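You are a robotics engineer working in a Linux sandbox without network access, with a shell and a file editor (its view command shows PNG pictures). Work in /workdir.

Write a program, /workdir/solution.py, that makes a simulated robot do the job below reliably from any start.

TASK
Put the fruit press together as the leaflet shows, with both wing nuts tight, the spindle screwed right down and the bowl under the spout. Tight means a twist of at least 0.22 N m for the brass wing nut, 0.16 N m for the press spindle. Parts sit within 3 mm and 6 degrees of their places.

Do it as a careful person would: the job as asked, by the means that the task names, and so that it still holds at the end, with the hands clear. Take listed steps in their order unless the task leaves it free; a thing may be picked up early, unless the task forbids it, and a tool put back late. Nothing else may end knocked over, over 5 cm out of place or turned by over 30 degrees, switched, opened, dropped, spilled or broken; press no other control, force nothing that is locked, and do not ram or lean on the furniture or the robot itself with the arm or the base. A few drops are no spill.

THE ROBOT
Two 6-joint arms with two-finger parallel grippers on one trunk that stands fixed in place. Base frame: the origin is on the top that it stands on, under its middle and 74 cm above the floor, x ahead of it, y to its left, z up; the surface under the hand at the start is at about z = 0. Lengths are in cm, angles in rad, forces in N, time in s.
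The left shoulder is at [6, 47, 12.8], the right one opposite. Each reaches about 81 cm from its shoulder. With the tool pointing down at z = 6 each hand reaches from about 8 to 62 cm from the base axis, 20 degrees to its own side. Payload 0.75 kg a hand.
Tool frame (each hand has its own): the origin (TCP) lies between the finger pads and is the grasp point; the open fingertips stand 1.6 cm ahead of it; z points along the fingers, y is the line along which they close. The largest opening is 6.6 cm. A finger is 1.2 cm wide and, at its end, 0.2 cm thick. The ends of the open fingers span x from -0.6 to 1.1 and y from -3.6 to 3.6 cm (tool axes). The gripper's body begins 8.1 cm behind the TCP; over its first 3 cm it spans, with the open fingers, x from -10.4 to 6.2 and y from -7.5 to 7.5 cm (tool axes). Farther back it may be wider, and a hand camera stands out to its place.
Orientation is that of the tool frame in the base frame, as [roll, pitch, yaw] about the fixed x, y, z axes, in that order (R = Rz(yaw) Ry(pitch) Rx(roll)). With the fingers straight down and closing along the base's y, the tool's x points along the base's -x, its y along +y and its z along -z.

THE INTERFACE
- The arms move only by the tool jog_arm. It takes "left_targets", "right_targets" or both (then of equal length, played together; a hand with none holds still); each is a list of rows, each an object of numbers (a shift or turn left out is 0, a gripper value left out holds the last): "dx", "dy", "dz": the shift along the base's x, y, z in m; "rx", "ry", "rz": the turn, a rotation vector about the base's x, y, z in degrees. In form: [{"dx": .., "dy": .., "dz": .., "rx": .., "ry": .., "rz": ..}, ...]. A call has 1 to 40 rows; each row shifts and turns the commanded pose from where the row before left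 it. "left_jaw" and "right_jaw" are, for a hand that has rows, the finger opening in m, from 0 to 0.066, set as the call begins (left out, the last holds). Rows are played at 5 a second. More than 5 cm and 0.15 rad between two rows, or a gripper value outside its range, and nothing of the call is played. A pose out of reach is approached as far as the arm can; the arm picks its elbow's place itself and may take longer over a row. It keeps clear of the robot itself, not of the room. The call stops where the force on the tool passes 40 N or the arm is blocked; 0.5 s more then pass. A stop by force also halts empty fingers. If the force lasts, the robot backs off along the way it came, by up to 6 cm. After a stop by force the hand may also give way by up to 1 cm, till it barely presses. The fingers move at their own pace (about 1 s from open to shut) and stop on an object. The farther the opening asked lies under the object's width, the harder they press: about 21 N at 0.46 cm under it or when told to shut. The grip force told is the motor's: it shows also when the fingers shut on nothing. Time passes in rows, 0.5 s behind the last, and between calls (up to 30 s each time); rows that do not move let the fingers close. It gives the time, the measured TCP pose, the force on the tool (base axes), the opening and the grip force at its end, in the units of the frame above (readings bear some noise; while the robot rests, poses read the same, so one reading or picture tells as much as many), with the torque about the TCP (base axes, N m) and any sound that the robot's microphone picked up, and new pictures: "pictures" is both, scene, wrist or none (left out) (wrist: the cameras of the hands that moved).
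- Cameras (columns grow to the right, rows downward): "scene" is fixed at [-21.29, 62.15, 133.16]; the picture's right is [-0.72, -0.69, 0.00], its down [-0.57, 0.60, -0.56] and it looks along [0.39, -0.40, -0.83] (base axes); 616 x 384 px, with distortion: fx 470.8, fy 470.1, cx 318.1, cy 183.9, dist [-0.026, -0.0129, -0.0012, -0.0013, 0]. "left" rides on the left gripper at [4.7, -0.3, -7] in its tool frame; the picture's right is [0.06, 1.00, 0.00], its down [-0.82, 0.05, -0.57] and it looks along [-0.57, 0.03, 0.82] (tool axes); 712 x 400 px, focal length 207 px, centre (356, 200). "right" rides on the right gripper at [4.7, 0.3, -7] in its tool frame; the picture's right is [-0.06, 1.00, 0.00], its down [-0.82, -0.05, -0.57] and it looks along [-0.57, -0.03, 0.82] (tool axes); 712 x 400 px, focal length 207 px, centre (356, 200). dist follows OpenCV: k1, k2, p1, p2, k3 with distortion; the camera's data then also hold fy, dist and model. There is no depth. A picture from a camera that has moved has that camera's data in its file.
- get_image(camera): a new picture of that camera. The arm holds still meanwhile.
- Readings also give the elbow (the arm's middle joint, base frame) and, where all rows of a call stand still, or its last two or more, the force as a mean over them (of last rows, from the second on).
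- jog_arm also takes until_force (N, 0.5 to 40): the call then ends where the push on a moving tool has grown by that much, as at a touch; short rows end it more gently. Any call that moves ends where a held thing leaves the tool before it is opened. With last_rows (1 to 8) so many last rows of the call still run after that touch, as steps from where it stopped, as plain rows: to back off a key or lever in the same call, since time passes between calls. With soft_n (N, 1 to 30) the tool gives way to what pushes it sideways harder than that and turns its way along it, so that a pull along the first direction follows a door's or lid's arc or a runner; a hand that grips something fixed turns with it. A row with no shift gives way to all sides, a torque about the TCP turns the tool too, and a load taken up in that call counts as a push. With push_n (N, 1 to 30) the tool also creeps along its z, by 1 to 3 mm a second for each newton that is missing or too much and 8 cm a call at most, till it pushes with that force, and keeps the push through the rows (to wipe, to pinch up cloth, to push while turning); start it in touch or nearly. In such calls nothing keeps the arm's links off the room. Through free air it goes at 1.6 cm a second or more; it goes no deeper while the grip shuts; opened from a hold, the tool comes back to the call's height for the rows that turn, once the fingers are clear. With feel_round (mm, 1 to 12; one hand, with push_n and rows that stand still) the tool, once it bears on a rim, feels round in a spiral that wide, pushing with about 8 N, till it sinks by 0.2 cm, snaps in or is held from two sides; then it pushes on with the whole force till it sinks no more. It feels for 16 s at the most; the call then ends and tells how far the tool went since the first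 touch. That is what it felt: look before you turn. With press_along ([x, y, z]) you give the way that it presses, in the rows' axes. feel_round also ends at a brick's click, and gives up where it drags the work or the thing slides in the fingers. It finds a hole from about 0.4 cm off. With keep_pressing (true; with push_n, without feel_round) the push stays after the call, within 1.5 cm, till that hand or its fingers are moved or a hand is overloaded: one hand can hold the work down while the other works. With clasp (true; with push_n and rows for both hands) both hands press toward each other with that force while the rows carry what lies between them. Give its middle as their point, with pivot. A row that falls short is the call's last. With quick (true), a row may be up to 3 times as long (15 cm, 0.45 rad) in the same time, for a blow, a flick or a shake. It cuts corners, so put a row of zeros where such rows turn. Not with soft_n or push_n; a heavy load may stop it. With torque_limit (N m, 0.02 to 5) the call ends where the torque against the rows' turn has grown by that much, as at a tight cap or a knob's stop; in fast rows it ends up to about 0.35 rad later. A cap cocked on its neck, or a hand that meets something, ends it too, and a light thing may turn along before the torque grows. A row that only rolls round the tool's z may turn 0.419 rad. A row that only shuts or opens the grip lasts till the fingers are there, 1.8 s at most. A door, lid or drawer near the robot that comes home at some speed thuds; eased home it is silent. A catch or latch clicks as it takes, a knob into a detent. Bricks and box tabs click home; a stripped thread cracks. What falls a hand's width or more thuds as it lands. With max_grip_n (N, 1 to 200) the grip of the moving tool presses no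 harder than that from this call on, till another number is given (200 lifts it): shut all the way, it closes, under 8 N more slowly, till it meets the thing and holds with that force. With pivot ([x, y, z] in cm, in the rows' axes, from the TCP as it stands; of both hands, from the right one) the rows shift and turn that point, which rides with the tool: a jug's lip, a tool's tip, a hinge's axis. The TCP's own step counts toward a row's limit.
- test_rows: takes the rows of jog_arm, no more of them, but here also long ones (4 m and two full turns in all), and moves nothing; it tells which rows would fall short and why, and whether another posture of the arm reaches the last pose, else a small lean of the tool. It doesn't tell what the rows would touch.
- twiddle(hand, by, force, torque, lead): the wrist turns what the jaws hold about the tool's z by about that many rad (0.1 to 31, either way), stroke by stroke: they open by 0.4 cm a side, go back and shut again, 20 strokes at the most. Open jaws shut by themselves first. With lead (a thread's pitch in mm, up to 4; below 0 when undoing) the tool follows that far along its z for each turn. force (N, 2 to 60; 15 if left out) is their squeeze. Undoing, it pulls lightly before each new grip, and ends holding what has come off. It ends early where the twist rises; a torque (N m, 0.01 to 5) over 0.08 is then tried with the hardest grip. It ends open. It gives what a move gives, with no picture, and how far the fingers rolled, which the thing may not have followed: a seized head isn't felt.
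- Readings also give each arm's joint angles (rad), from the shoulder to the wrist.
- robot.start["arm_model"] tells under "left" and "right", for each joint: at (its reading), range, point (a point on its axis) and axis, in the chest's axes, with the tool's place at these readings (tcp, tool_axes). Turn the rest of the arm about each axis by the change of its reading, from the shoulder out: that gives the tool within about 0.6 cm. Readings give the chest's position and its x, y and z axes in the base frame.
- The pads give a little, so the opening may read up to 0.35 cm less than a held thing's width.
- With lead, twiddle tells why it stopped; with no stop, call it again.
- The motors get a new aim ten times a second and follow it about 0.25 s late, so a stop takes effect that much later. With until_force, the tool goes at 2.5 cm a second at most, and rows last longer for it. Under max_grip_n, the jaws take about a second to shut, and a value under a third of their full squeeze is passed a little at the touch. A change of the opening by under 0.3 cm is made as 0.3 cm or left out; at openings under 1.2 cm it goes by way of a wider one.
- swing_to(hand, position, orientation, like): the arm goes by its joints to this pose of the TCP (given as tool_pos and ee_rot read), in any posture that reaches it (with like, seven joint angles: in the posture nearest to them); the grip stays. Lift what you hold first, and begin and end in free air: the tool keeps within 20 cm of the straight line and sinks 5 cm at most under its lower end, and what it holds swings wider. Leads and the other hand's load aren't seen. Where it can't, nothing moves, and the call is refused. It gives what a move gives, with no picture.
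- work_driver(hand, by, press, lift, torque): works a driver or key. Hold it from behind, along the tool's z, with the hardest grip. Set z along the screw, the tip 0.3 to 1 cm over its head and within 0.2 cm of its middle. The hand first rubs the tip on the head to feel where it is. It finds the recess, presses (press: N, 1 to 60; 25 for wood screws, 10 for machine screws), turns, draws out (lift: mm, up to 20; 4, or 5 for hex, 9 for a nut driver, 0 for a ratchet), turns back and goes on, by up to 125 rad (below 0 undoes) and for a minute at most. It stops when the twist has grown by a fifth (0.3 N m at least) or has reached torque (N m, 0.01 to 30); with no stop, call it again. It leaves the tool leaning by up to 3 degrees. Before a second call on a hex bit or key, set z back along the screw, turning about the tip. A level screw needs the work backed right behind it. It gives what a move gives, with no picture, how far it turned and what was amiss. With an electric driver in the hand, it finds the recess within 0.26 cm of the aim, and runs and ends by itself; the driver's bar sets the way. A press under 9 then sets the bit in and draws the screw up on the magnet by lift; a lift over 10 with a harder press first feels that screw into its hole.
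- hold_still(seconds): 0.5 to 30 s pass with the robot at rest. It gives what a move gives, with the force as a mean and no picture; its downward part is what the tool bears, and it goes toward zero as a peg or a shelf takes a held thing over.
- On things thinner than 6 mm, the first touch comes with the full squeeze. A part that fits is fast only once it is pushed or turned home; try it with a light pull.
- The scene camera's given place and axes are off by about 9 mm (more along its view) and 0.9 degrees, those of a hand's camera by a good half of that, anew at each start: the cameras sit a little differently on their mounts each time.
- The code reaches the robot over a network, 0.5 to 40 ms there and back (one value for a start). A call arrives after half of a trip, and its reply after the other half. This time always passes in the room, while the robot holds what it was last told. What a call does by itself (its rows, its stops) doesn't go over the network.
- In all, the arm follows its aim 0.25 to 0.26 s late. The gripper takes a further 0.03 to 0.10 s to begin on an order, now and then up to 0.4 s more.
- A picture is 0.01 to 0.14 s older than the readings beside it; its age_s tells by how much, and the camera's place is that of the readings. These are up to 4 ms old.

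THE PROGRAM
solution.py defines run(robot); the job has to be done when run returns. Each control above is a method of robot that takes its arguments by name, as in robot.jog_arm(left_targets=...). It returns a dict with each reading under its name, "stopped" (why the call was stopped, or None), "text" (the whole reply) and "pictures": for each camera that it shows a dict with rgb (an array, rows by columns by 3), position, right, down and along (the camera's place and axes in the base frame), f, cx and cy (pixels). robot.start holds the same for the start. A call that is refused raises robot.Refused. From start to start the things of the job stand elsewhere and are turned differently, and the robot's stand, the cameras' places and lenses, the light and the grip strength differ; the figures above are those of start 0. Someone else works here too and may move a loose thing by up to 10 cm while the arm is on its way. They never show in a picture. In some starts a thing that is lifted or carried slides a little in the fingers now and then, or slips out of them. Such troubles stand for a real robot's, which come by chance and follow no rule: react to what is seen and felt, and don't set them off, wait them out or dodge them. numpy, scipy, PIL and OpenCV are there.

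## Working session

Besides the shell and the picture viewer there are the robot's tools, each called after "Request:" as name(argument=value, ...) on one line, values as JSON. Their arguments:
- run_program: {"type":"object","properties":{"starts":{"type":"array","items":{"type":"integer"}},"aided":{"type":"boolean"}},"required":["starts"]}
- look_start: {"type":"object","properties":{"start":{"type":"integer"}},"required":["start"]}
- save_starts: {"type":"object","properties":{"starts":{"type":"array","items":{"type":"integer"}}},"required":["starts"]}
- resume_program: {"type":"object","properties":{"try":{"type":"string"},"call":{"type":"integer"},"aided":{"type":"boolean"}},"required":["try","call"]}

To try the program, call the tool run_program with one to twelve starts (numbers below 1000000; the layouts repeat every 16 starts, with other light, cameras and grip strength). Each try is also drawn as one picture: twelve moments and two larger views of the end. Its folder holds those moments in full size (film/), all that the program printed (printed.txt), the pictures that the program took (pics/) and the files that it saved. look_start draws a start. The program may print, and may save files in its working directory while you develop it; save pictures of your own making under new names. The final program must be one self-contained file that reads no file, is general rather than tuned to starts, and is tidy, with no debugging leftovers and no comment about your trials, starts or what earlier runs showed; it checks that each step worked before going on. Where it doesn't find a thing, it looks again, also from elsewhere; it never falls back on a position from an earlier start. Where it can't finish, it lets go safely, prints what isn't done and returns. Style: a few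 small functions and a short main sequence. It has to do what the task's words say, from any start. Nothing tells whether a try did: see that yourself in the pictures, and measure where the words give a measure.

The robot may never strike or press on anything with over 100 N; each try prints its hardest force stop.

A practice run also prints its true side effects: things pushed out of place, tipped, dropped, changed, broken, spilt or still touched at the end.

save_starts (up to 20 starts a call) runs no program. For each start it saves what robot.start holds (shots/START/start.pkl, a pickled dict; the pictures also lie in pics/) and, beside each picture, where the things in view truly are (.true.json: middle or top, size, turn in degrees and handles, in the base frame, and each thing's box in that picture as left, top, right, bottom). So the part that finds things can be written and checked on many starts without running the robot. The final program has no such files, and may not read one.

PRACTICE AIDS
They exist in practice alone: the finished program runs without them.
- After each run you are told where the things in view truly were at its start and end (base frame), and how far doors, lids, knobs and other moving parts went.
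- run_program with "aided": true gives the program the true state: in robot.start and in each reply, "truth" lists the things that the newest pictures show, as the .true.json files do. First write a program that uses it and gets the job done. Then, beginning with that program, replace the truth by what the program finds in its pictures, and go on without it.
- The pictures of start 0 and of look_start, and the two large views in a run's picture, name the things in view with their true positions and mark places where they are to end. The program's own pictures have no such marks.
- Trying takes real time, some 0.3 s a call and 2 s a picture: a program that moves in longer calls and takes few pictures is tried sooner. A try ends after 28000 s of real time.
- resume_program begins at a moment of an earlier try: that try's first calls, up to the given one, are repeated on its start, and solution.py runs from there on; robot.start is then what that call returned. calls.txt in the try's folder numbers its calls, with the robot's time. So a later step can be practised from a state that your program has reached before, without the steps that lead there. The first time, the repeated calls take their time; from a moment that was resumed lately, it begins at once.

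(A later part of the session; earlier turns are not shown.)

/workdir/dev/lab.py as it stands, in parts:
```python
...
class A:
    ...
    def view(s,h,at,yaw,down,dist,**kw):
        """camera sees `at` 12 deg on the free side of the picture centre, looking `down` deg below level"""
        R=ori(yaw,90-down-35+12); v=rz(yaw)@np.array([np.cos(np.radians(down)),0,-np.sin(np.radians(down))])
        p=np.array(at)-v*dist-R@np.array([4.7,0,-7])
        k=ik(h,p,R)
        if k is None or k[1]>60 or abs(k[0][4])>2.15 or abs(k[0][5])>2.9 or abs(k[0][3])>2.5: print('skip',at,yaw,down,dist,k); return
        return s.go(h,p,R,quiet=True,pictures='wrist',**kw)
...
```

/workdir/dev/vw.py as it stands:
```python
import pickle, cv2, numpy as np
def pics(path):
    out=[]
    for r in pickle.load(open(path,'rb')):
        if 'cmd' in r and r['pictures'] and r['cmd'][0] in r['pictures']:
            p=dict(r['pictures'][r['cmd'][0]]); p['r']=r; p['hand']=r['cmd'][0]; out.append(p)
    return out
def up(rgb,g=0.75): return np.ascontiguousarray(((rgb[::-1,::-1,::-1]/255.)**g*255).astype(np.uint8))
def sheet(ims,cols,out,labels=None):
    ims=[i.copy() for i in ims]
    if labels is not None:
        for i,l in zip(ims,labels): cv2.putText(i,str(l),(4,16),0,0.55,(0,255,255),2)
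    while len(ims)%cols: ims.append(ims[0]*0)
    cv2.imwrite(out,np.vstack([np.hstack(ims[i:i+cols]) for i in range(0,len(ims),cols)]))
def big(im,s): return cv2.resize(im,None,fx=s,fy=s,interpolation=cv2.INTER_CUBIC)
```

View /workdir/v/a.png

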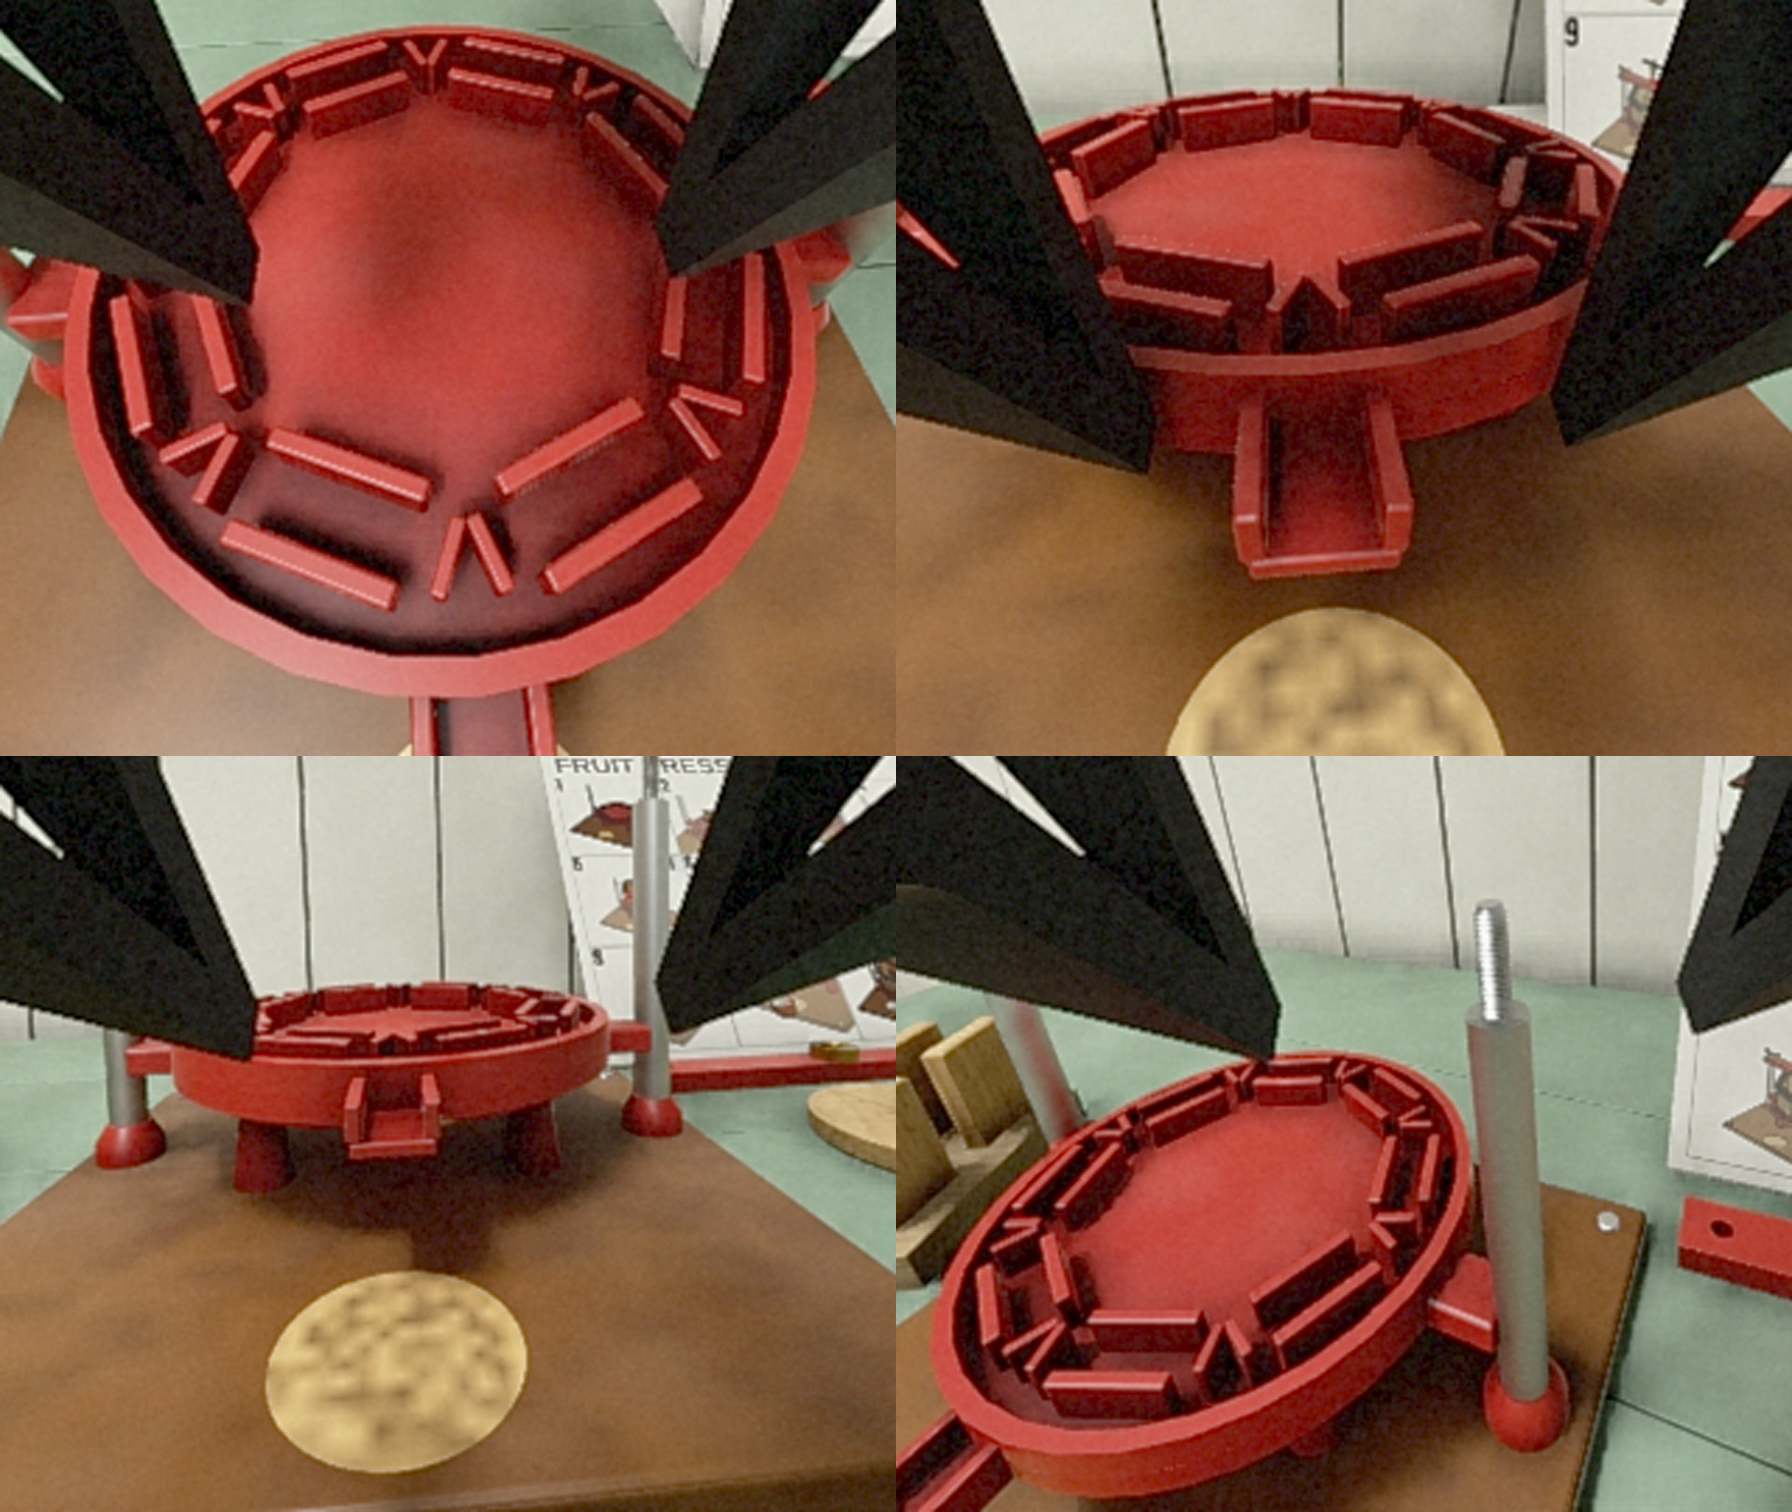

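View /workdir/v/b.png

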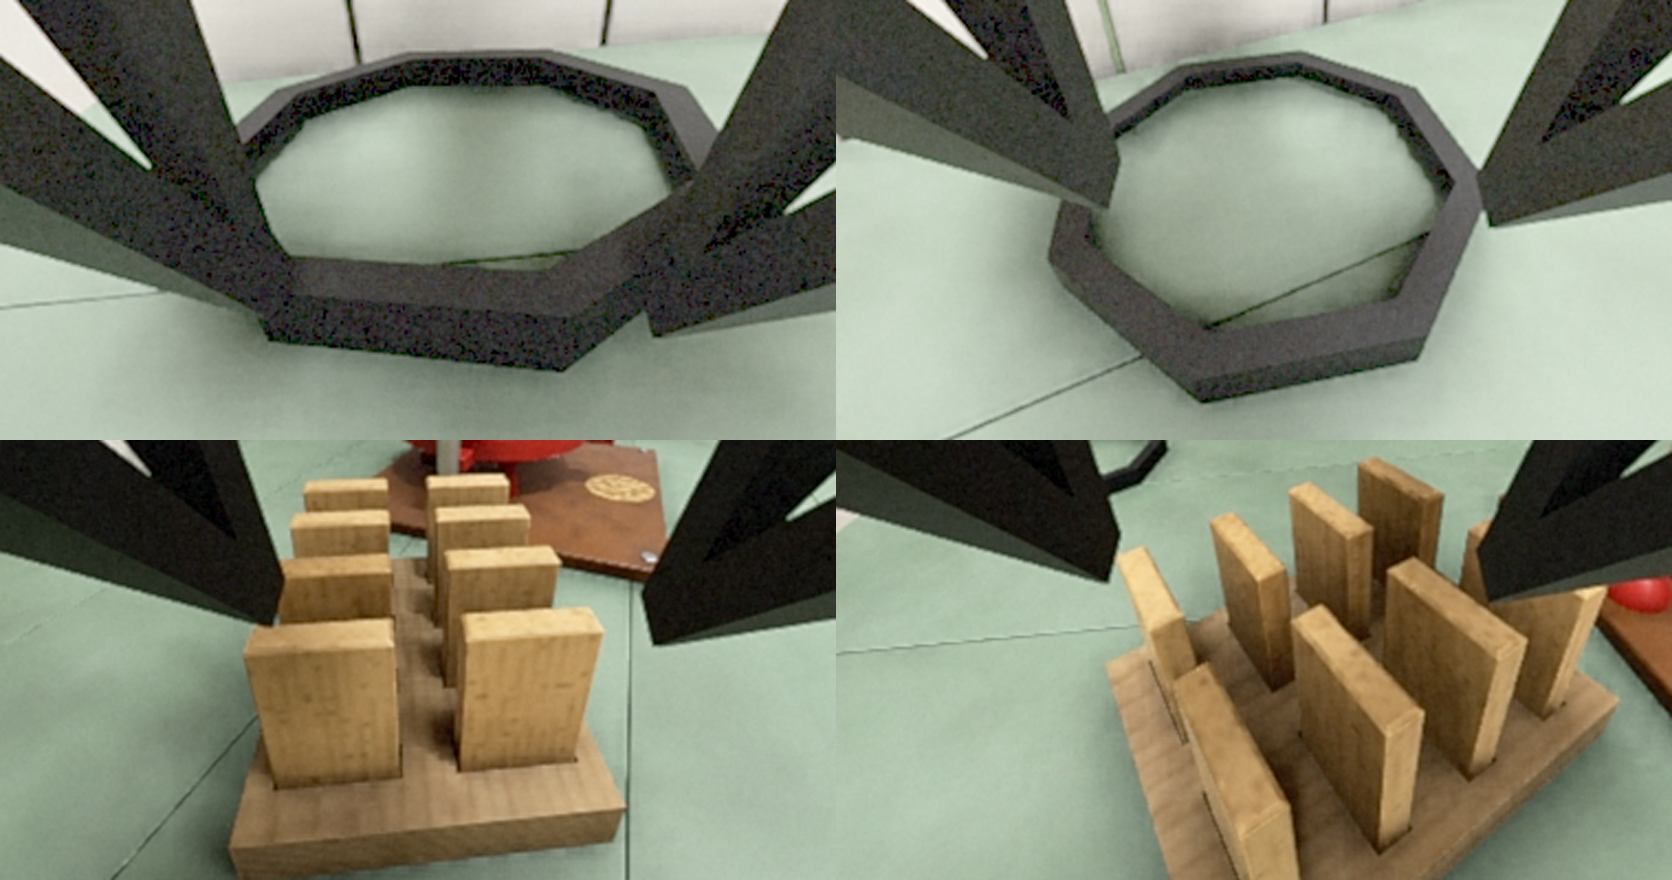

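```bash
cd /workdir/dev; cat >> vw.py <<'EOF'
def rectify(p,c,z,half,res=0.05,yaw=0):
    a=np.arange(-half,half,res); u,v=np.meshgrid(-a,-a,indexing='ij'); cs,sn=np.cos(np.radians(yaw)),np.sin(np.radians(yaw))
    W=np.stack([c[0]+cs*u-sn*v,c[1]+sn*u+cs*v,0*u+z],-1)-p['position']
    zz=W@p['along']; x=W@p['right']/zz*p['f']+p['cx']-.5; y=W@p['down']/zz*p['f']+p['cy']-.5
    im=cv2.remap(p['rgb'][:,:,::-1],x.astype('f4'),y.astype('f4'),cv2.INTER_CUBIC)
    im=((im/255.)**.7*255).astype(np.uint8)
    for k in range(-int(half),int(half)+1):
        i=int(round((half-k)/res)); L=10 if k%5 else 22
        n=im.shape[0]//2
        cv2.line(im,(i,n-L//3),(i,n+L//3),(255,255,0),1); cv2.line(im,(n-L//3,i),(n+L//3,i),(255,255,0),1)
    return im
EOF
python3 - <<'EOF'
from vw import *
P=pics('../runs/005_start0/log.pkl')
sheet([rectify(P[0],(39,-9),1,17,.05),rectify(P[5],(41,-9),6,10.2,.03),rectify(P[36],(21.8,38.9),1.6,6.8,.02,-126),rectify(P[19],(45,-63.9),1.1,6.8,.02,101)],2,'../v/a.png')
EOF
```

```text
(no output)
```

View /workdir/v/a.png

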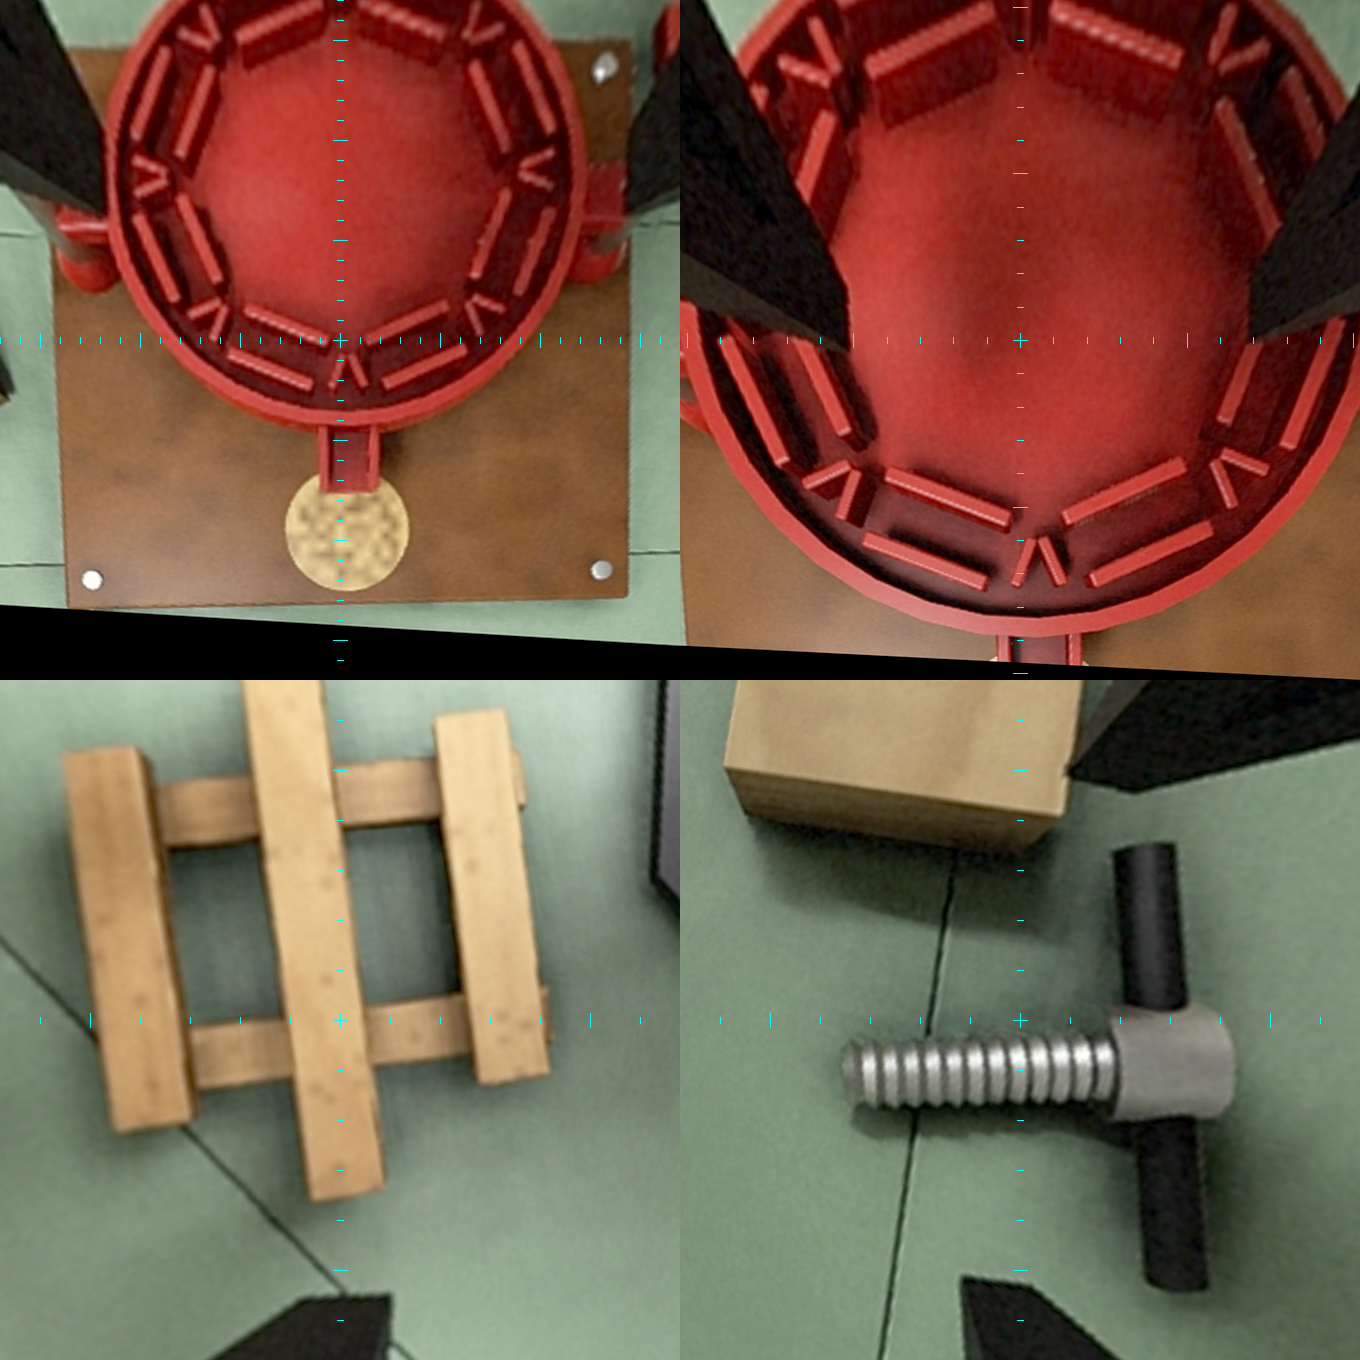

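```bash
cd /workdir/dev; cat > eye.py <<'EOF'
import cv2
import numpy as np
from scipy.spatial.transform import Rotation

# ---------------------------------------------------------------- poses (4 x 4, cm)


def pose(p=(0, 0, 0), R=None):
    T = np.eye(4)
    T[:3, 3] = p
    if R is not None:
        T[:3, :3] = R
    return T


def turn(axis, deg):
    return pose(R=Rotation.from_euler(axis, deg, degrees=True).as_matrix())


def at(x=0.0, y=0.0, z=0.0, yaw=0.0):
    return pose((x, y, z)) @ turn('z', yaw)


def inv(T):
    return pose(-T[:3, :3].T @ T[:3, 3], T[:3, :3].T)


def put(T, pts):
    return np.asarray(pts, float) @ T[:3, :3].T + T[:3, 3]


def nudge(d):
    """The pose of a small step: three shifts and a rotation vector."""
    return pose(d[:3], Rotation.from_rotvec(d[3:]).as_matrix())


def step_of(T):
    return np.r_[T[:3, 3], Rotation.from_matrix(T[:3, :3]).as_rotvec()]


def unit(v):
    return v / (np.linalg.norm(v, axis=-1, keepdims=True) + 1e-12)


def yaw_of(T):
    return np.degrees(np.arctan2(T[1, 0], T[0, 0]))


# ---------------------------------------------------------------- shapes: convex solids and their edges

ANY, RED, WOOD, BROWN, BLACK, STEEL, BRASS, CLAY, GREEN = range(9)


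def ngon(r, n, z, phase=0.0):
    a = np.radians(phase) + np.arange(n) * 2 * np.pi / n
    return np.c_[r * np.cos(a), r * np.sin(a), np.full(n, float(z))]


def solid(low, high, stuff, T=None, smooth=False, hollow=False, body=True, rims=(1, 1), seams=True):
    """The frustum between two polygons. A hollow one is the wall of a hole."""
    low, high = (put(np.eye(4) if T is None else T, p) for p in (low, high))
    n, nxt = len(low), np.roll(np.arange(len(low)), -1)
    side = unit(np.cross(low[nxt] + high[nxt] - low - high, high + high[nxt] - low - low[nxt]))
    up = unit(np.cross(high, high[nxt]).sum(0))
    down = -unit(np.cross(low, low[nxt]).sum(0))
    planes = np.r_[np.c_[side, (side * low).sum(1)], [[*up, up @ high[0]], [*down, down @ low[0]]]]
    side = -side if hollow else side
    groups = [(rims[0], low, low[nxt], side, np.tile(down, (n, 1)), 1),
              (rims[1], high, high[nxt], side, np.tile(up, (n, 1)), 1),
              (seams, low[nxt], high[nxt], side, side[nxt], not smooth)]
    edges = [np.c_[a, b, f, g, np.full(n, sharp), np.full(n, stuff)] for on, a, b, f, g, sharp in groups if on]
    return [dict(edges=np.vstack(edges + [np.zeros((0, 14))]), stuff=stuff, corners=np.r_[low, high],
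                 planes=planes if body and not hollow else None)]


def box(sx, sy, z0, z1, stuff, T=None, **kw):
    c = np.array([[1, -1], [1, 1], [-1, 1], [-1, -1]]) * [sx / 2, sy / 2]
    return solid(np.c_[c, [z0] * 4], np.c_[c, [z1] * 4], stuff, T, **kw)


def rod(r0, r1, z0, z1, stuff, T=None, n=24, **kw):
    return solid(ngon(r0, n, z0), ngon(r1, n, z1), stuff, T, smooth=True, **kw)


def ring(r_in, r_out, z0, z1, stuff, n=24, phase=0.0, T=None, smooth=True, rims=(1, 1)):
    i0, i1, o0, o1 = (ngon(r, n, z, phase) for r in (r_in, r_out) for z in (z0, z1))
    parts = solid(o0, o1, stuff, T, smooth, body=False, rims=rims)
    parts += solid(i0, i1, stuff, T, hollow=True, seams=False, rims=rims)
    for k in range(n):
        low, high = ([i[k - 1], o[k - 1], o[k], i[k]] for i, o in ((i0, o0), (i1, o1)))
        parts += solid(low, high, stuff, T, rims=(0, 0), seams=False)
    return parts


class Shape:
    def __init__(self, parts):
        self.edges = np.vstack([p['edges'] for p in parts])
        self.corners = np.vstack([p['corners'] for p in parts])
        self.solids = [p for p in parts if p['planes'] is not None]
        self.planes = np.tile([0.0, 0, 0, 1], (len(self.solids), max(len(p['planes']) for p in self.solids), 1))
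        for row, p in zip(self.planes, self.solids):
            row[:len(p['planes'])] = p['planes']
        self.stuff = np.array([p['stuff'] for p in self.solids])
        self.centres = np.array([(p['corners'].min(0) + p['corners'].max(0)) / 2 for p in self.solids])
        self.radii = np.array([np.linalg.norm(p['corners'] - c, axis=1).max()
                               for p, c in zip(self.solids, self.centres)])

    def cast(self, eye, rays):
        """Distance and stuff of the first solid along each unit ray."""
        far, stuff = np.full(len(rays), 1e3), np.zeros(len(rays), int)
        to = self.centres - eye
        along = rays @ to.T
        i, k = np.nonzero(((to * to).sum(1) - along ** 2 < self.radii ** 2) & (along > -self.radii))
        slope = np.einsum('pkj,pj->pk', self.planes[k, :, :3], rays[i])
        t = (self.planes[:, :, 3] - self.planes[:, :, :3] @ eye)[k] / np.where(abs(slope) < 1e-9, 1e-9, slope)
        enter = np.where(slope < -1e-9, t, 0).max(1, initial=0)
        hit = enter < np.where(slope < -1e-9, 1e3, t).min(1, initial=1e3)
        order = np.argsort(-enter[hit])
        far[i[hit][order]], stuff[i[hit][order]] = enter[hit][order], self.stuff[k[hit][order]]
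        return far, stuff
EOF
python3 - <<'EOF'
from vw import *
np.set_printoptions(precision=2,suppress=True)
P=pics('../runs/005_start0/log.pkl')
cr={'a':(5,195,130,0,0),'b':(10,195,70,896,0),'c':(8,195,130,0,756),'d':(12,150,130,896,756)}
def ray(k,u,v):
    i,x0,y0,ox,oy=cr[k]; p=P[i]; u=712-(x0+(u-ox)/2.8); v=400-(y0+(v-oy)/2.8)
    d=p['along']+p['right']*(u-p['cx'])/p['f']+p['down']*(v-p['cy'])/p['f']
    return np.array(p['position']), d/np.linalg.norm(d)
def tri(n,*obs):
    A=np.zeros((3,3));b=np.zeros(3)
    for o in obs:
        o,d=ray(*o); M=np.eye(3)-np.outer(d,d);A+=M;b+=M@o
    x=np.linalg.solve(A,b); print(n,x); return x
s=tri('shoulder',('d',1497,1018),('c',651,800))
tri('foot',('d',1525,1412),('c',652,1128))
tri('spout top',('b',1233,517),('c',343,1115))
tri('spout bot',('b',1250,577),('c',349,1160))
tri('V',('a',468,515),('b',1300,272),('d',1055,1325))
tri('rim front',('a',480,693),('b',1315,372),('c',392,1062))
tri('rim inner front',('a',478,655),('b',1312,351),('c',392,1053))
tri('wall end',('a',500,480),('b',1340,262),('d',1090,1312))
tri('owall end',('a',545,575),('b',1386,297),('d',1048,1378))
for nm,u,v in (('studtop',1489,905),('lugtop',1497,1290),('foottop',1525,1385)):
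    o,d=ray('d',u,v); t=(s[:2]-o[:2])@d[:2]/(d[:2]@d[:2]); print(nm,o+t*d)
EOF
```

```text
shoulder [ 41.91 -20.43  17.3 ]
foot [ 42.9  -20.61   0.95]
spout top [29.54 -7.32  6.84]
spout bot [29.35 -7.46  5.67]
V [34.63 -9.15  8.06]
rim front [32.02 -8.85  7.66]
rim inner front [32.48 -8.82  7.82]
wall end [35.25 -9.86  8.07]
owall end [ 33.67 -10.62   7.96]
studtop [ 41.97 -20.55  19.98]
lugtop [ 41.88 -20.38   7.31]
foottop [ 42.22 -21.13   3.03]
```

```bash
cd /workdir/dev; cat >> eye.py <<'EOF'


# ---------------------------------------------------------------- pictures


class View:
    """A picture with the pose T of its camera (right, down, along) in the base frame."""

    def __init__(self, picture):
        self.rgb = cv2.GaussianBlur(np.asarray(picture['rgb'], np.float32), (0, 0), 0.6)
        axes = Rotation.from_matrix(np.array([picture[k] for k in ('right', 'down', 'along')], float).T)
        self.T = pose(picture['position'], axes.as_matrix())
        self.f = np.array([picture['f'], picture.get('fy', picture['f'])])
        self.c = np.array([picture['cx'], picture['cy']]) - 0.5
        self.dist = picture.get('dist', (0, 0))[:2]
        self.size = np.array(self.rgb.shape[1::-1])
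        self.blind = np.zeros(self.rgb.shape[:2], np.uint8)
        self.stuff = None

    def pixels(self, pts):
        """Where points of the base frame show; far outside if they lie behind the camera."""
        p = put(inv(self.T), pts)
        xy = np.clip(p[..., :2] / np.maximum(p[..., 2:], 1e-3), -50, 50)
        r2 = np.minimum((xy * xy).sum(-1, keepdims=True), 1.5)
        return xy * (1 + self.dist[0] * r2 + self.dist[1] * r2 * r2) * self.f + self.c

    def rays(self, uv):
        xy = (uv - self.c) / self.f
        r2 = (xy * xy).sum(-1, keepdims=True)
        xy = xy / (1 + self.dist[0] * r2 + self.dist[1] * r2 * r2)
        return unit(np.concatenate([xy, np.ones_like(r2)], -1)) @ self.T[:3, :3].T

    def shows(self, uv, margin=3):
        inside = ((uv >= margin) & (uv <= self.size - 1 - margin)).all(-1)
        u, v = np.moveaxis(np.clip(np.rint(uv), 0, self.size - 1).astype(int), -1, 0)
        return inside & (self.blind[v, u] == 0)

    def cast(self, bodies, rays):
        far, stuff = np.full(len(rays), 1e3), np.zeros(len(rays), int)
        for shape, T in bodies:
            d, s = shape.cast(put(inv(T), self.T[:3, 3]), rays @ T[:3, :3])
            stuff, far = np.where(d < far, s, stuff), np.minimum(d, far)
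        return far, stuff


def sample(image, uv):
    maps = uv.reshape(len(uv), -1, 2).astype(np.float32)
    out = cv2.remap(image, maps[..., 0], maps[..., 1], cv2.INTER_LINEAR, borderMode=cv2.BORDER_REPLICATE)
    return out.reshape(uv.shape[:-1] + image.shape[2:])


def outline(view, shape, T, others=(), gap=4.0):
    """Points on the edges of a shape that the view should show, with the stuff on both their sides."""
    eye = put(inv(T), view.T[:3, 3])
    e = shape.edges
    a, b = e[:, 0:3], e[:, 3:6]
    front = [((eye - a) * e[:, k:k + 3]).sum(1) > 0 for k in (6, 9)]
    index = np.nonzero(np.where(e[:, 12] > 0, front[0] | front[1], front[0] ^ front[1]))[0]
    span = np.linalg.norm(np.cross(unit(a - eye), unit(b - eye))[index], axis=1) * view.f[0]
    count = np.where(span > 1.5, np.ceil(span / gap), 0).astype(int)
    share = (np.arange(count.sum()) - np.repeat(count.cumsum() - count, count) + 0.5) / np.repeat(count, count)
    index = np.repeat(index, count)
    local = a[index] + share[:, None] * (b - a)[index]
    pts = put(T, local)
    uv = view.pixels(pts)
    bodies = [(shape, T), *others]
    keep = np.nonzero(view.shows(uv))[0]
    to = pts[keep] - view.T[:3, 3]
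    keep = keep[view.cast(bodies, unit(to))[0] > np.linalg.norm(to, axis=1) - 0.08]
    index, share, local, pts, uv = (x[keep] for x in (index, share, local, pts, uv))
    along = unit(view.pixels(pts + 0.01 * unit((b - a)[index]) @ T[:3, :3].T) - uv)
    normal = along[:, ::-1] * [1, -1]
    sides = view.cast(bodies, view.rays(np.r_[uv - 1.2 * normal, uv + 1.2 * normal]))[1].reshape(2, -1).T
    return dict(index=index, share=share, local=local, uv=uv, normal=normal, sides=sides,
                own=e[index, 13].astype(int))


def find_edges(view, line, reach):
    """For each outline point, the offsets along its normal and the merits of the three likeliest edges."""
    steps = np.arange(-reach - 3, reach + 4.0)
    uv = line['uv'][:, None] + steps[None, :, None] * line['normal'][:, None]
    along = line['normal'][:, None, ::-1] * [1, -1]
    colour = sum(sample(view.rgb, uv + k * along) for k in (-1.2, 0, 1.2)) / 3
    slope = np.linalg.norm(colour[:, 2:] - colour[:, :-2], axis=2)[:, 1:-1]
    left, mid, right = slope[:, :-2], slope[:, 1:-1], slope[:, 2:]
    offset = steps[3:-3] + 0.5 * (left - right) / np.minimum(left + right - 2 * mid, -1e-6)
    contrast = (mid / (np.linalg.norm(colour[:, 3:-3], axis=2) + 60)) ** 2
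    merit = contrast / (contrast + 0.1 ** 2) * (mid > left) * (mid >= right) * view.shows(uv[:, 3:-3])
    if view.stuff is not None:
        merit = merit * agreement(view, line, uv)
    best = np.argsort(-merit, axis=1)[:, :3]
    merit = np.take_along_axis(merit, best, 1)
    return np.where(merit > 0, np.take_along_axis(offset, best, 1), 0), merit


def match(offset, merit, moved, blur):
    """The weighted misfit of each outline point, which has moved along its normal since the search."""
    miss = offset - moved[:, None]
    like = merit * np.exp(-0.5 * (miss / blur) ** 2)
    total = like.sum(1)
    return (like * miss).sum(1) / (total + 1e-9), total / (total + 0.25)
EOF
cat > models0.py <<'EOF'
from eye import *
def press(p):
    g=type('P',(),p)
    s=box(g.bx1-g.bx0,2*g.by,0,g.bz,BROWN,at((g.bx0+g.bx1)/2))
    s+=rod(g.mr,g.mr,g.bz-.1,g.bz+.02,WOOD,at(g.mx),n=32,rims=(0,1))
    for x in (g.bx0+g.sx,g.bx1-g.sx):
        for y in (-1,1): s+=rod(g.sr,g.sr,g.bz-.1,g.bz+g.sz,STEEL,at(x,y*(g.by-g.sx)),n=12,rims=(0,1),seams=False)
    s+=ring(g.ri,g.ro,g.floor,g.rim,RED,n=32,rims=(0,1))
    s+=rod(g.rb,g.ro,g.under,g.floor,RED,n=32,rims=(1,0))
    for k in range(8):
        T=at(yaw=22.5+45*k)
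        for r in (-1,1):
            s+=box(g.wt,g.wl,g.floor,g.wall,RED,T@at(g.pr+r*g.wr))
            s+=box(g.el,g.wt,g.floor,g.wall,RED,T@at(g.pr+g.eo,r*g.er))
    for y in (-1,1):
        T=at(0,y*g.py)
        s+=rod(g.prr,g.prr,g.fz,g.sh,STEEL,T)
        s+=rod(g.str,g.str,g.sh,g.top,STEEL,T,n=16,rims=(0,1))
        s+=rod(g.f0,g.f1,g.bz,g.fm,RED,T,rims=(1,0))+rod(g.f1,g.f2,g.fm,g.fz,RED,T,rims=(0,0))
        s+=box(g.lw,g.py-g.ri-.6,g.l0,g.l1,RED,at(0,y*(g.py+g.ri-.2)/2))
        s+=box(-g.spx-g.ri-.2,g.spt,g.sp1,g.sp2,RED,at((g.spx-g.ri-.2)/2,y*g.spy))
    s+=box(-g.spx-g.ri-.2,g.spw,g.sp0,g.sp1,RED,at((g.spx-g.ri-.2)/2))
    return s
PRESS=dict(bx0=-16.6,bx1=10.5,by=13.7,bz=1.2,mr=3,mx=-12.6,sx=1.3,sr=.5,sz=.1,ri=8.6,ro=9.1,rb=9.0,floor=6.6,rim=7.6,under=5.6,wt=.3,wl=3.4,wall=8,pr=6.7,wr=.9,el=1.3,eo=0,er=2.5,
 py=11.6,prr=.8,fz=2.8,sh=17.2,str=.4,top=19.9,f0=1.5,f1=1.35,f2=.9,fm=2.2,lw=1.6,l0=6.3,l1=7.2,spx=-11.6,spt=.3,sp0=5.8,sp1=6.1,sp2=6.9,spy=1.0,spw=2.2)
EOF
cat > ba.py <<'EOF'
from eye import *
import pickle, vw, scipy.ndimage as ni
np.set_printoptions(precision=2,suppress=True,linewidth=200)
def mkview(p,blind=None):
    v=View(p)
    if blind is not None: v.blind=blind
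    return v
def darkmask(P):
    m=np.percentile(np.array([p['rgb'].max(2) for p in P]),80,axis=0)<55
    return ni.binary_dilation(ni.binary_opening(m,iterations=2),iterations=4).astype(np.uint8)
def draw(v,bodies,s=2.5,crop=None,g=.7,others=()):
    im=vw.big(vw.up(np.clip(v.rgb,0,255),g),s)
    for i,(sh,T) in enumerate(bodies):
        L=outline(v,sh,T,bodies[:i]+bodies[i+1:]+list(others),gap=2.5)
        for u,w in (v.size-.5-L['uv'])*s-.5: cv2.circle(im,(int(u*4),int(w*4)),3,(255,255,0),-1,cv2.LINE_AA,2)
    if crop: x0,y0,x1,y1=(int(c*s) for c in crop); im=im[y0:y1,x0:x1]
    return im
def adjust(views,objs,sched,camsig=(.6,.03),parsig=.3,verbose=True):
    """objs: dict name -> dict(fn,par,free,T,sig(6) or Ts list). Cameras, object poses and shape numbers together."""
    T0=[getattr(v,'T0',v.T) for v in views]
    for v,T in zip(views,T0): v.T0=T
    cols={}; n=6*len(views)
    for k,o in objs.items():
        o.setdefault('T0',[T.copy() for T in o['T']]); o.setdefault('par0',dict(o['par']))
        cols[k]=n; n+=len(o['free'])+6*len(o['T'])
    for reach,blur,shape_on in sched:
        H=np.zeros((n,n)); b=np.zeros(n); sh={k:Shape(o['fn'](o['par'])) for k,o in objs.items()}
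        dE={k:[(Shape(o['fn']({**o['par'],q:o['par'][q]+1e-3})).edges[:,:6]-sh[k].edges[:,:6])/1e-3 for q in o['free']] for k,o in objs.items()}
        bodies=[(k,j,sh[k],T) for k,o in objs.items() for j,T in enumerate(o['T'])]
        stat=[]; rows=[]
        for i,v in enumerate(views):
            for k,j,s,T in bodies:
                if objs[k].get('views') is not None and i not in objs[k]['views']: continue
                if np.linalg.norm(T[:3,3]-v.T[:3,3])>objs[k].get('far',50): continue
                L=outline(v,s,T,[(c,d) for a,bb,c,d in bodies if (a,bb)!=(k,j)])
                if len(L['uv'])<5: continue
                off,mer=find_edges(v,L,reach)
                X=put(T,L['local']); G=np.stack([((v.pixels(X+e*1e-3)-L['uv'])*L['normal']).sum(1)/1e-3 for e in np.eye(3)],1)
                J=np.zeros((len(X),n)); J[:,6*i:6*i+3]=-G; J[:,6*i+3:6*i+6]=-np.cross(X-v.T[:3,3],G)
                c=cols[k]; nf=len(objs[k]['free'])
                for q,d in enumerate(dE[k] if shape_on else []):
                    d=d[L['index']]; J[:,c+q]=(((d[:,:3]*(1-L['share'][:,None])+d[:,3:]*L['share'][:,None])@T[:3,:3].T)*G).sum(1)
                c+=nf+6*j; J[:,c:c+3]=G; J[:,c+3:c+6]=np.cross(X-T[:3,3],G)
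                nz=np.nonzero(abs(J).sum(0))[0]; rows.append((i,nz,J[:,nz],off,mer))
        pw=np.zeros(n); pr=np.zeros(n)
        for i,v in enumerate(views):
            pw[6*i:6*i+6]=1/np.repeat(camsig,3)**2; pr[6*i:6*i+3]=T0[i][:3,3]-v.T[:3,3]; pr[6*i+3:6*i+6]=step_of(T0[i]@inv(v.T))[3:]
        for k,o in objs.items():
            c=cols[k]
            for q,nm in enumerate(o['free']): pw[c+q]=1/parsig**2; pr[c+q]=(o['par0'][nm]-o['par'][nm])*shape_on
            for j,T in enumerate(o['T']):
                d=c+len(o['free'])+6*j; pw[d:d+6]=1/np.array(o['sig'])**2; pr[d:d+3]=o['T0'][j][:3,3]-T[:3,3]; pr[d+3:d+6]=step_of(o['T0'][j]@inv(T))[3:]
        x=np.zeros(n)
        for it in range(6):
            H=np.diag(pw); b=pw*(pr-x); stat=np.zeros((len(views),3))
            for i,nz,J,off,mer in rows:
                r,w=match(off,mer,J@x[nz],blur); w2=w/max(1,blur)**2
                H[np.ix_(nz,nz)]+=J.T@(J*w2[:,None]); b[nz]+=J.T@(w2*r); stat[i]+=[len(w),w.sum(),(w*r*r).sum()]
            x+=np.linalg.solve(H,b)
        def mv(T,d): return pose(T[:3,3]+d[:3],nudge(d)[:3,:3]@T[:3,:3])
        for i,v in enumerate(views): v.T=mv(v.T,x[6*i:6*i+6])
        for k,o in objs.items():
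            c=cols[k]
            for q,nm in enumerate(o['free']): o['par'][nm]+=x[c+q]
            o['T']=[mv(T,x[c+len(o['free'])+6*j:][:6]) for j,T in enumerate(o['T'])]
    if verbose:
        print('support',stat[:,1]/(stat[:,0]+1e-9)); print('rms',np.sqrt(stat[:,2]/(stat[:,1]+1e-9)))
        for k,o in objs.items(): print(k,{q:round(float(o['par'][q]),2) for q in o['free']},[(T[:3,3].round(2),round(yaw_of(T),1)) for T in o['T'][:2]])
EOF
cat > m1.py <<'EOF'
from ba import *; from models0 import *
P=vw.pics('../runs/005_start0/log.pkl'); bl=darkmask(P[:31])
V=[mkview(p,bl) for p in P[:14]]
objs=dict(press=dict(fn=press,par=dict(PRESS),free=list(PRESS),T=[at(41.3,-8.9,0,1)],sig=[1,1,1e-3,1e-4,1e-4,.1]))
adjust(V,objs,[(14,6,0),(12,5,0),(10,4,0),(8,3,0),(8,3,1),(6,2,1),(6,2,1),(4,1.5,1),(4,1.5,1),(4,1,1),(4,1,1)])
B=[(Shape(press(objs['press']['par'])),objs['press']['T'][0])]
for v in V: print(v.T[:3,3]-v.T0[:3,3],np.degrees(step_of(v.T@inv(v.T0))[3:]))
vw.sheet([draw(V[i],B,2.1,(150,130,562,400)) for i in (0,5,8,12)],2,'../v/a.png')
pickle.dump((objs['press']['par'],objs['press']['T'],[v.T for v in V]),open('m1.pkl','wb'))
EOF
time python3 m1.py
```

```text
support [0.71 0.71 0.72 0.73 0.71 0.7  0.69 0.7  0.54 0.69 0.69 0.7  0.7  0.7 ]
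rms [0.43 0.48 0.49 0.49 0.48 0.5  0.54 0.52 0.79 0.51 0.53 0.45 0.51 0.53]
press {'bx0': -16.67, 'bx1': 10.08, 'by': 14.08, 'bz': 1.27, 'mr': 3.07, 'mx': -12.95, 'sx': 1.44, 'sr': 0.48, 'sz': 0.28, 'ri': 8.82, 'ro': 9.35, 'rb': 9.31, 'floor': 6.42, 'rim': 7.42, 'under': 5.53, 'wt': 0.37, 'wl': 3.39, 'wall': 7.79, 'pr': 6.91, 'wr': 0.89, 'el': 1.29, 'eo': -0.01, 'er': 2.45, 'py': 11.98, 'prr': 0.81, 'fz': 2.95, 'sh': 16.67, 'str': 0.36, 'top': 19.44, 'f0': 1.34, 'f1': 1.46, 'f2': 0.98, 'fm': 2.15, 'lw': 2.15, 'l0': 6.21, 'l1': 6.27, 'spx': -11.74, 'spt': 0.34, 'sp0': 5.91, 'sp1': 5.82, 'sp2': 6.93, 'spy': 1.03, 'spw': 2.2} [(array([40.57, -9.1 ,  0.  ]), np.float64(1.2))]
[-0.27  0.1   0.3 ] [-0.32  3.1   0.09]
[-0.07  0.01  0.32] [-0.4   3.69  0.23]
[-0.01  0.16  0.37] [-0.59  3.39  0.51]
[0.22 0.18 0.25] [-0.8   2.95  0.84]
[-0.09  0.17  0.27] [-0.29  3.64 -0.09]
[-0.08  0.23  0.17] [-0.04  3.41 -0.44]
[-0.02 -0.13 -0.01] [-0.53  2.83 -1.19]
[ 0.29 -0.53 -0.26] [-0.62  2.02 -1.73]
[ 0.26 -0.7  -2.08] [-0.37 -4.87 -1.4 ]
[-0.16  0.03  0.19] [-0.56  3.27 -0.73]
[-0.03 -0.08 -0.09] [-0.53  2.78 -1.37]
[0.03 0.18 0.17] [ 0.54  3.51 -0.48]
[ 0.06  0.06 -0.12] [ 0.46  3.67 -0.38]
[0.14 0.39 0.06] [1.77 3.22 1.13]
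real	0m12.614s
user	0m16.592s
sys	0m0.248s
```

View /workdir/v/a.png

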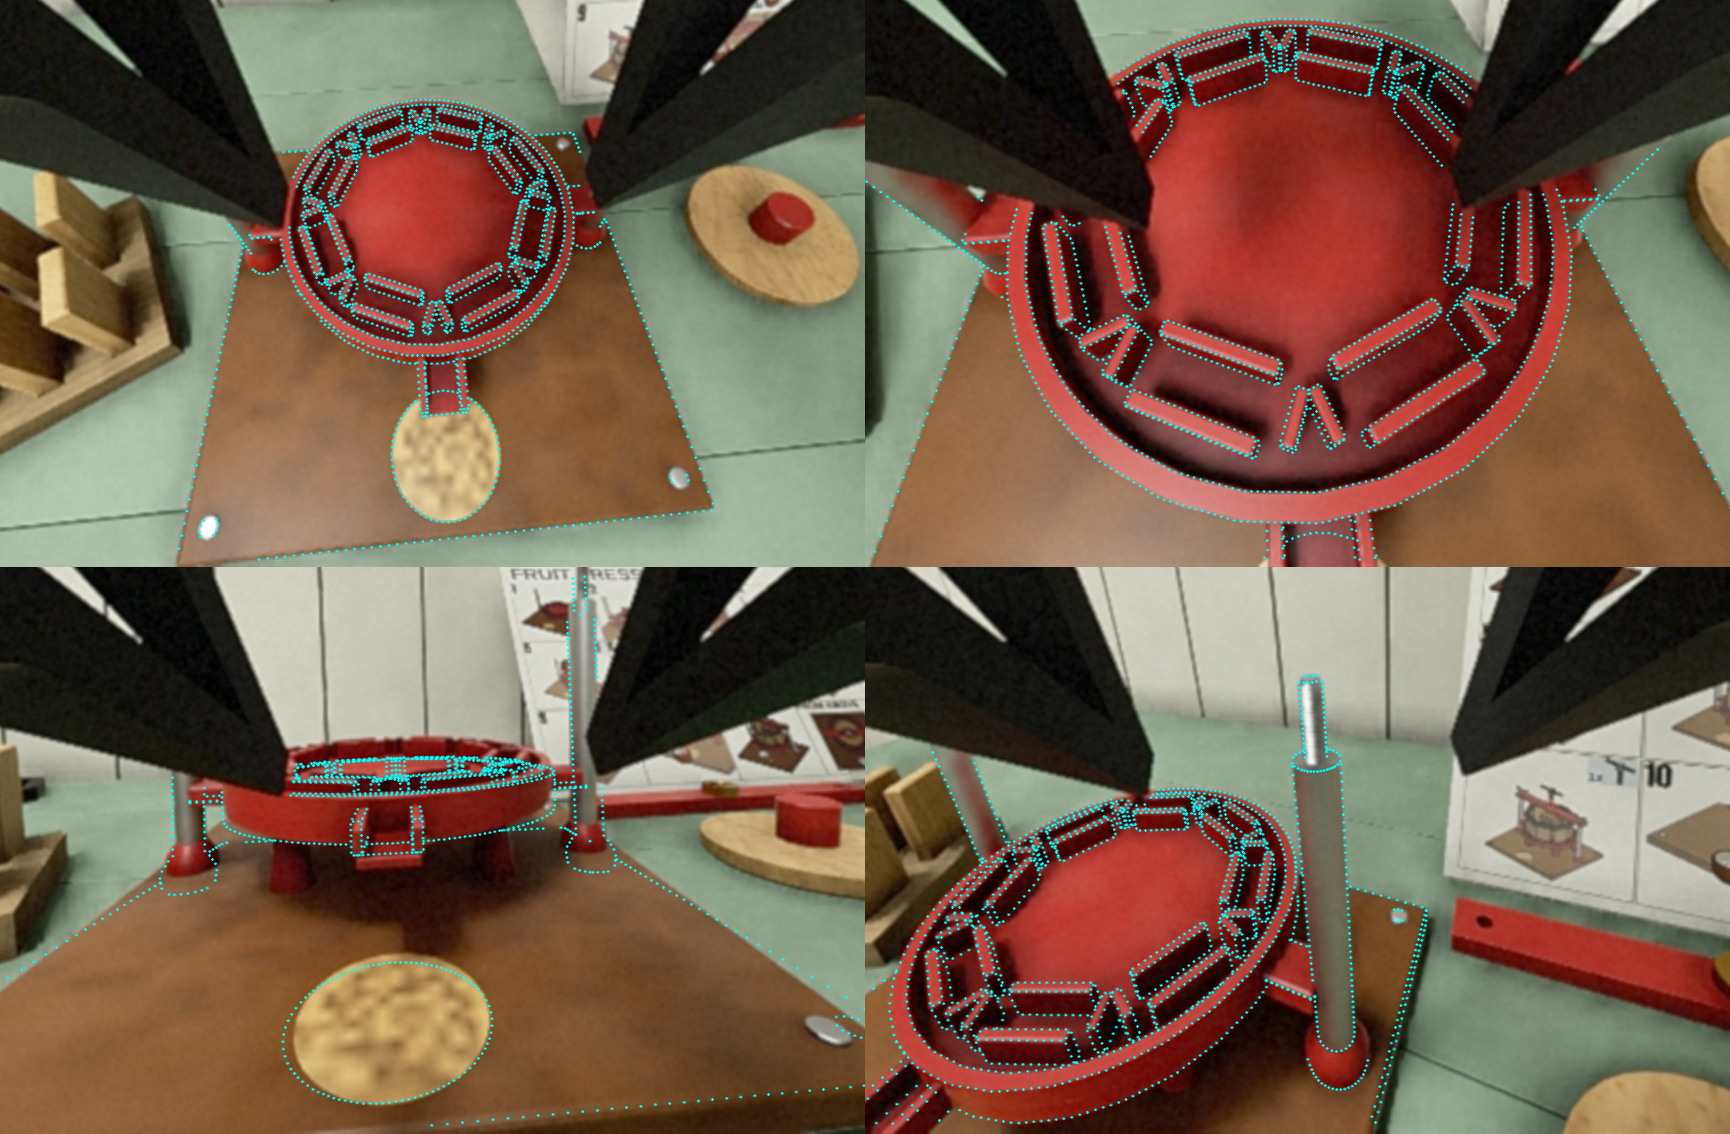

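```bash
cd /workdir/dev; python3 - <<'EOF'
from vw import *
P=pics('../runs/005_start0/log.pkl')
def c(i,x,y,h=55,g=.6): return cv2.resize(up(P[i]['rgb'],g)[max(0,y-h):y+h,x-h:x+h],(380,380),interpolation=cv2.INTER_CUBIC)
sheet([c(25,365,260,45),c(26,470,345),c(25,215,360,40),c(30,345,235),c(16,335,260,80),c(18,350,215,40),c(21,370,235,70),c(23,340,240,60)],4,'../v/a.png')
EOF
```

```text
(no output)
```

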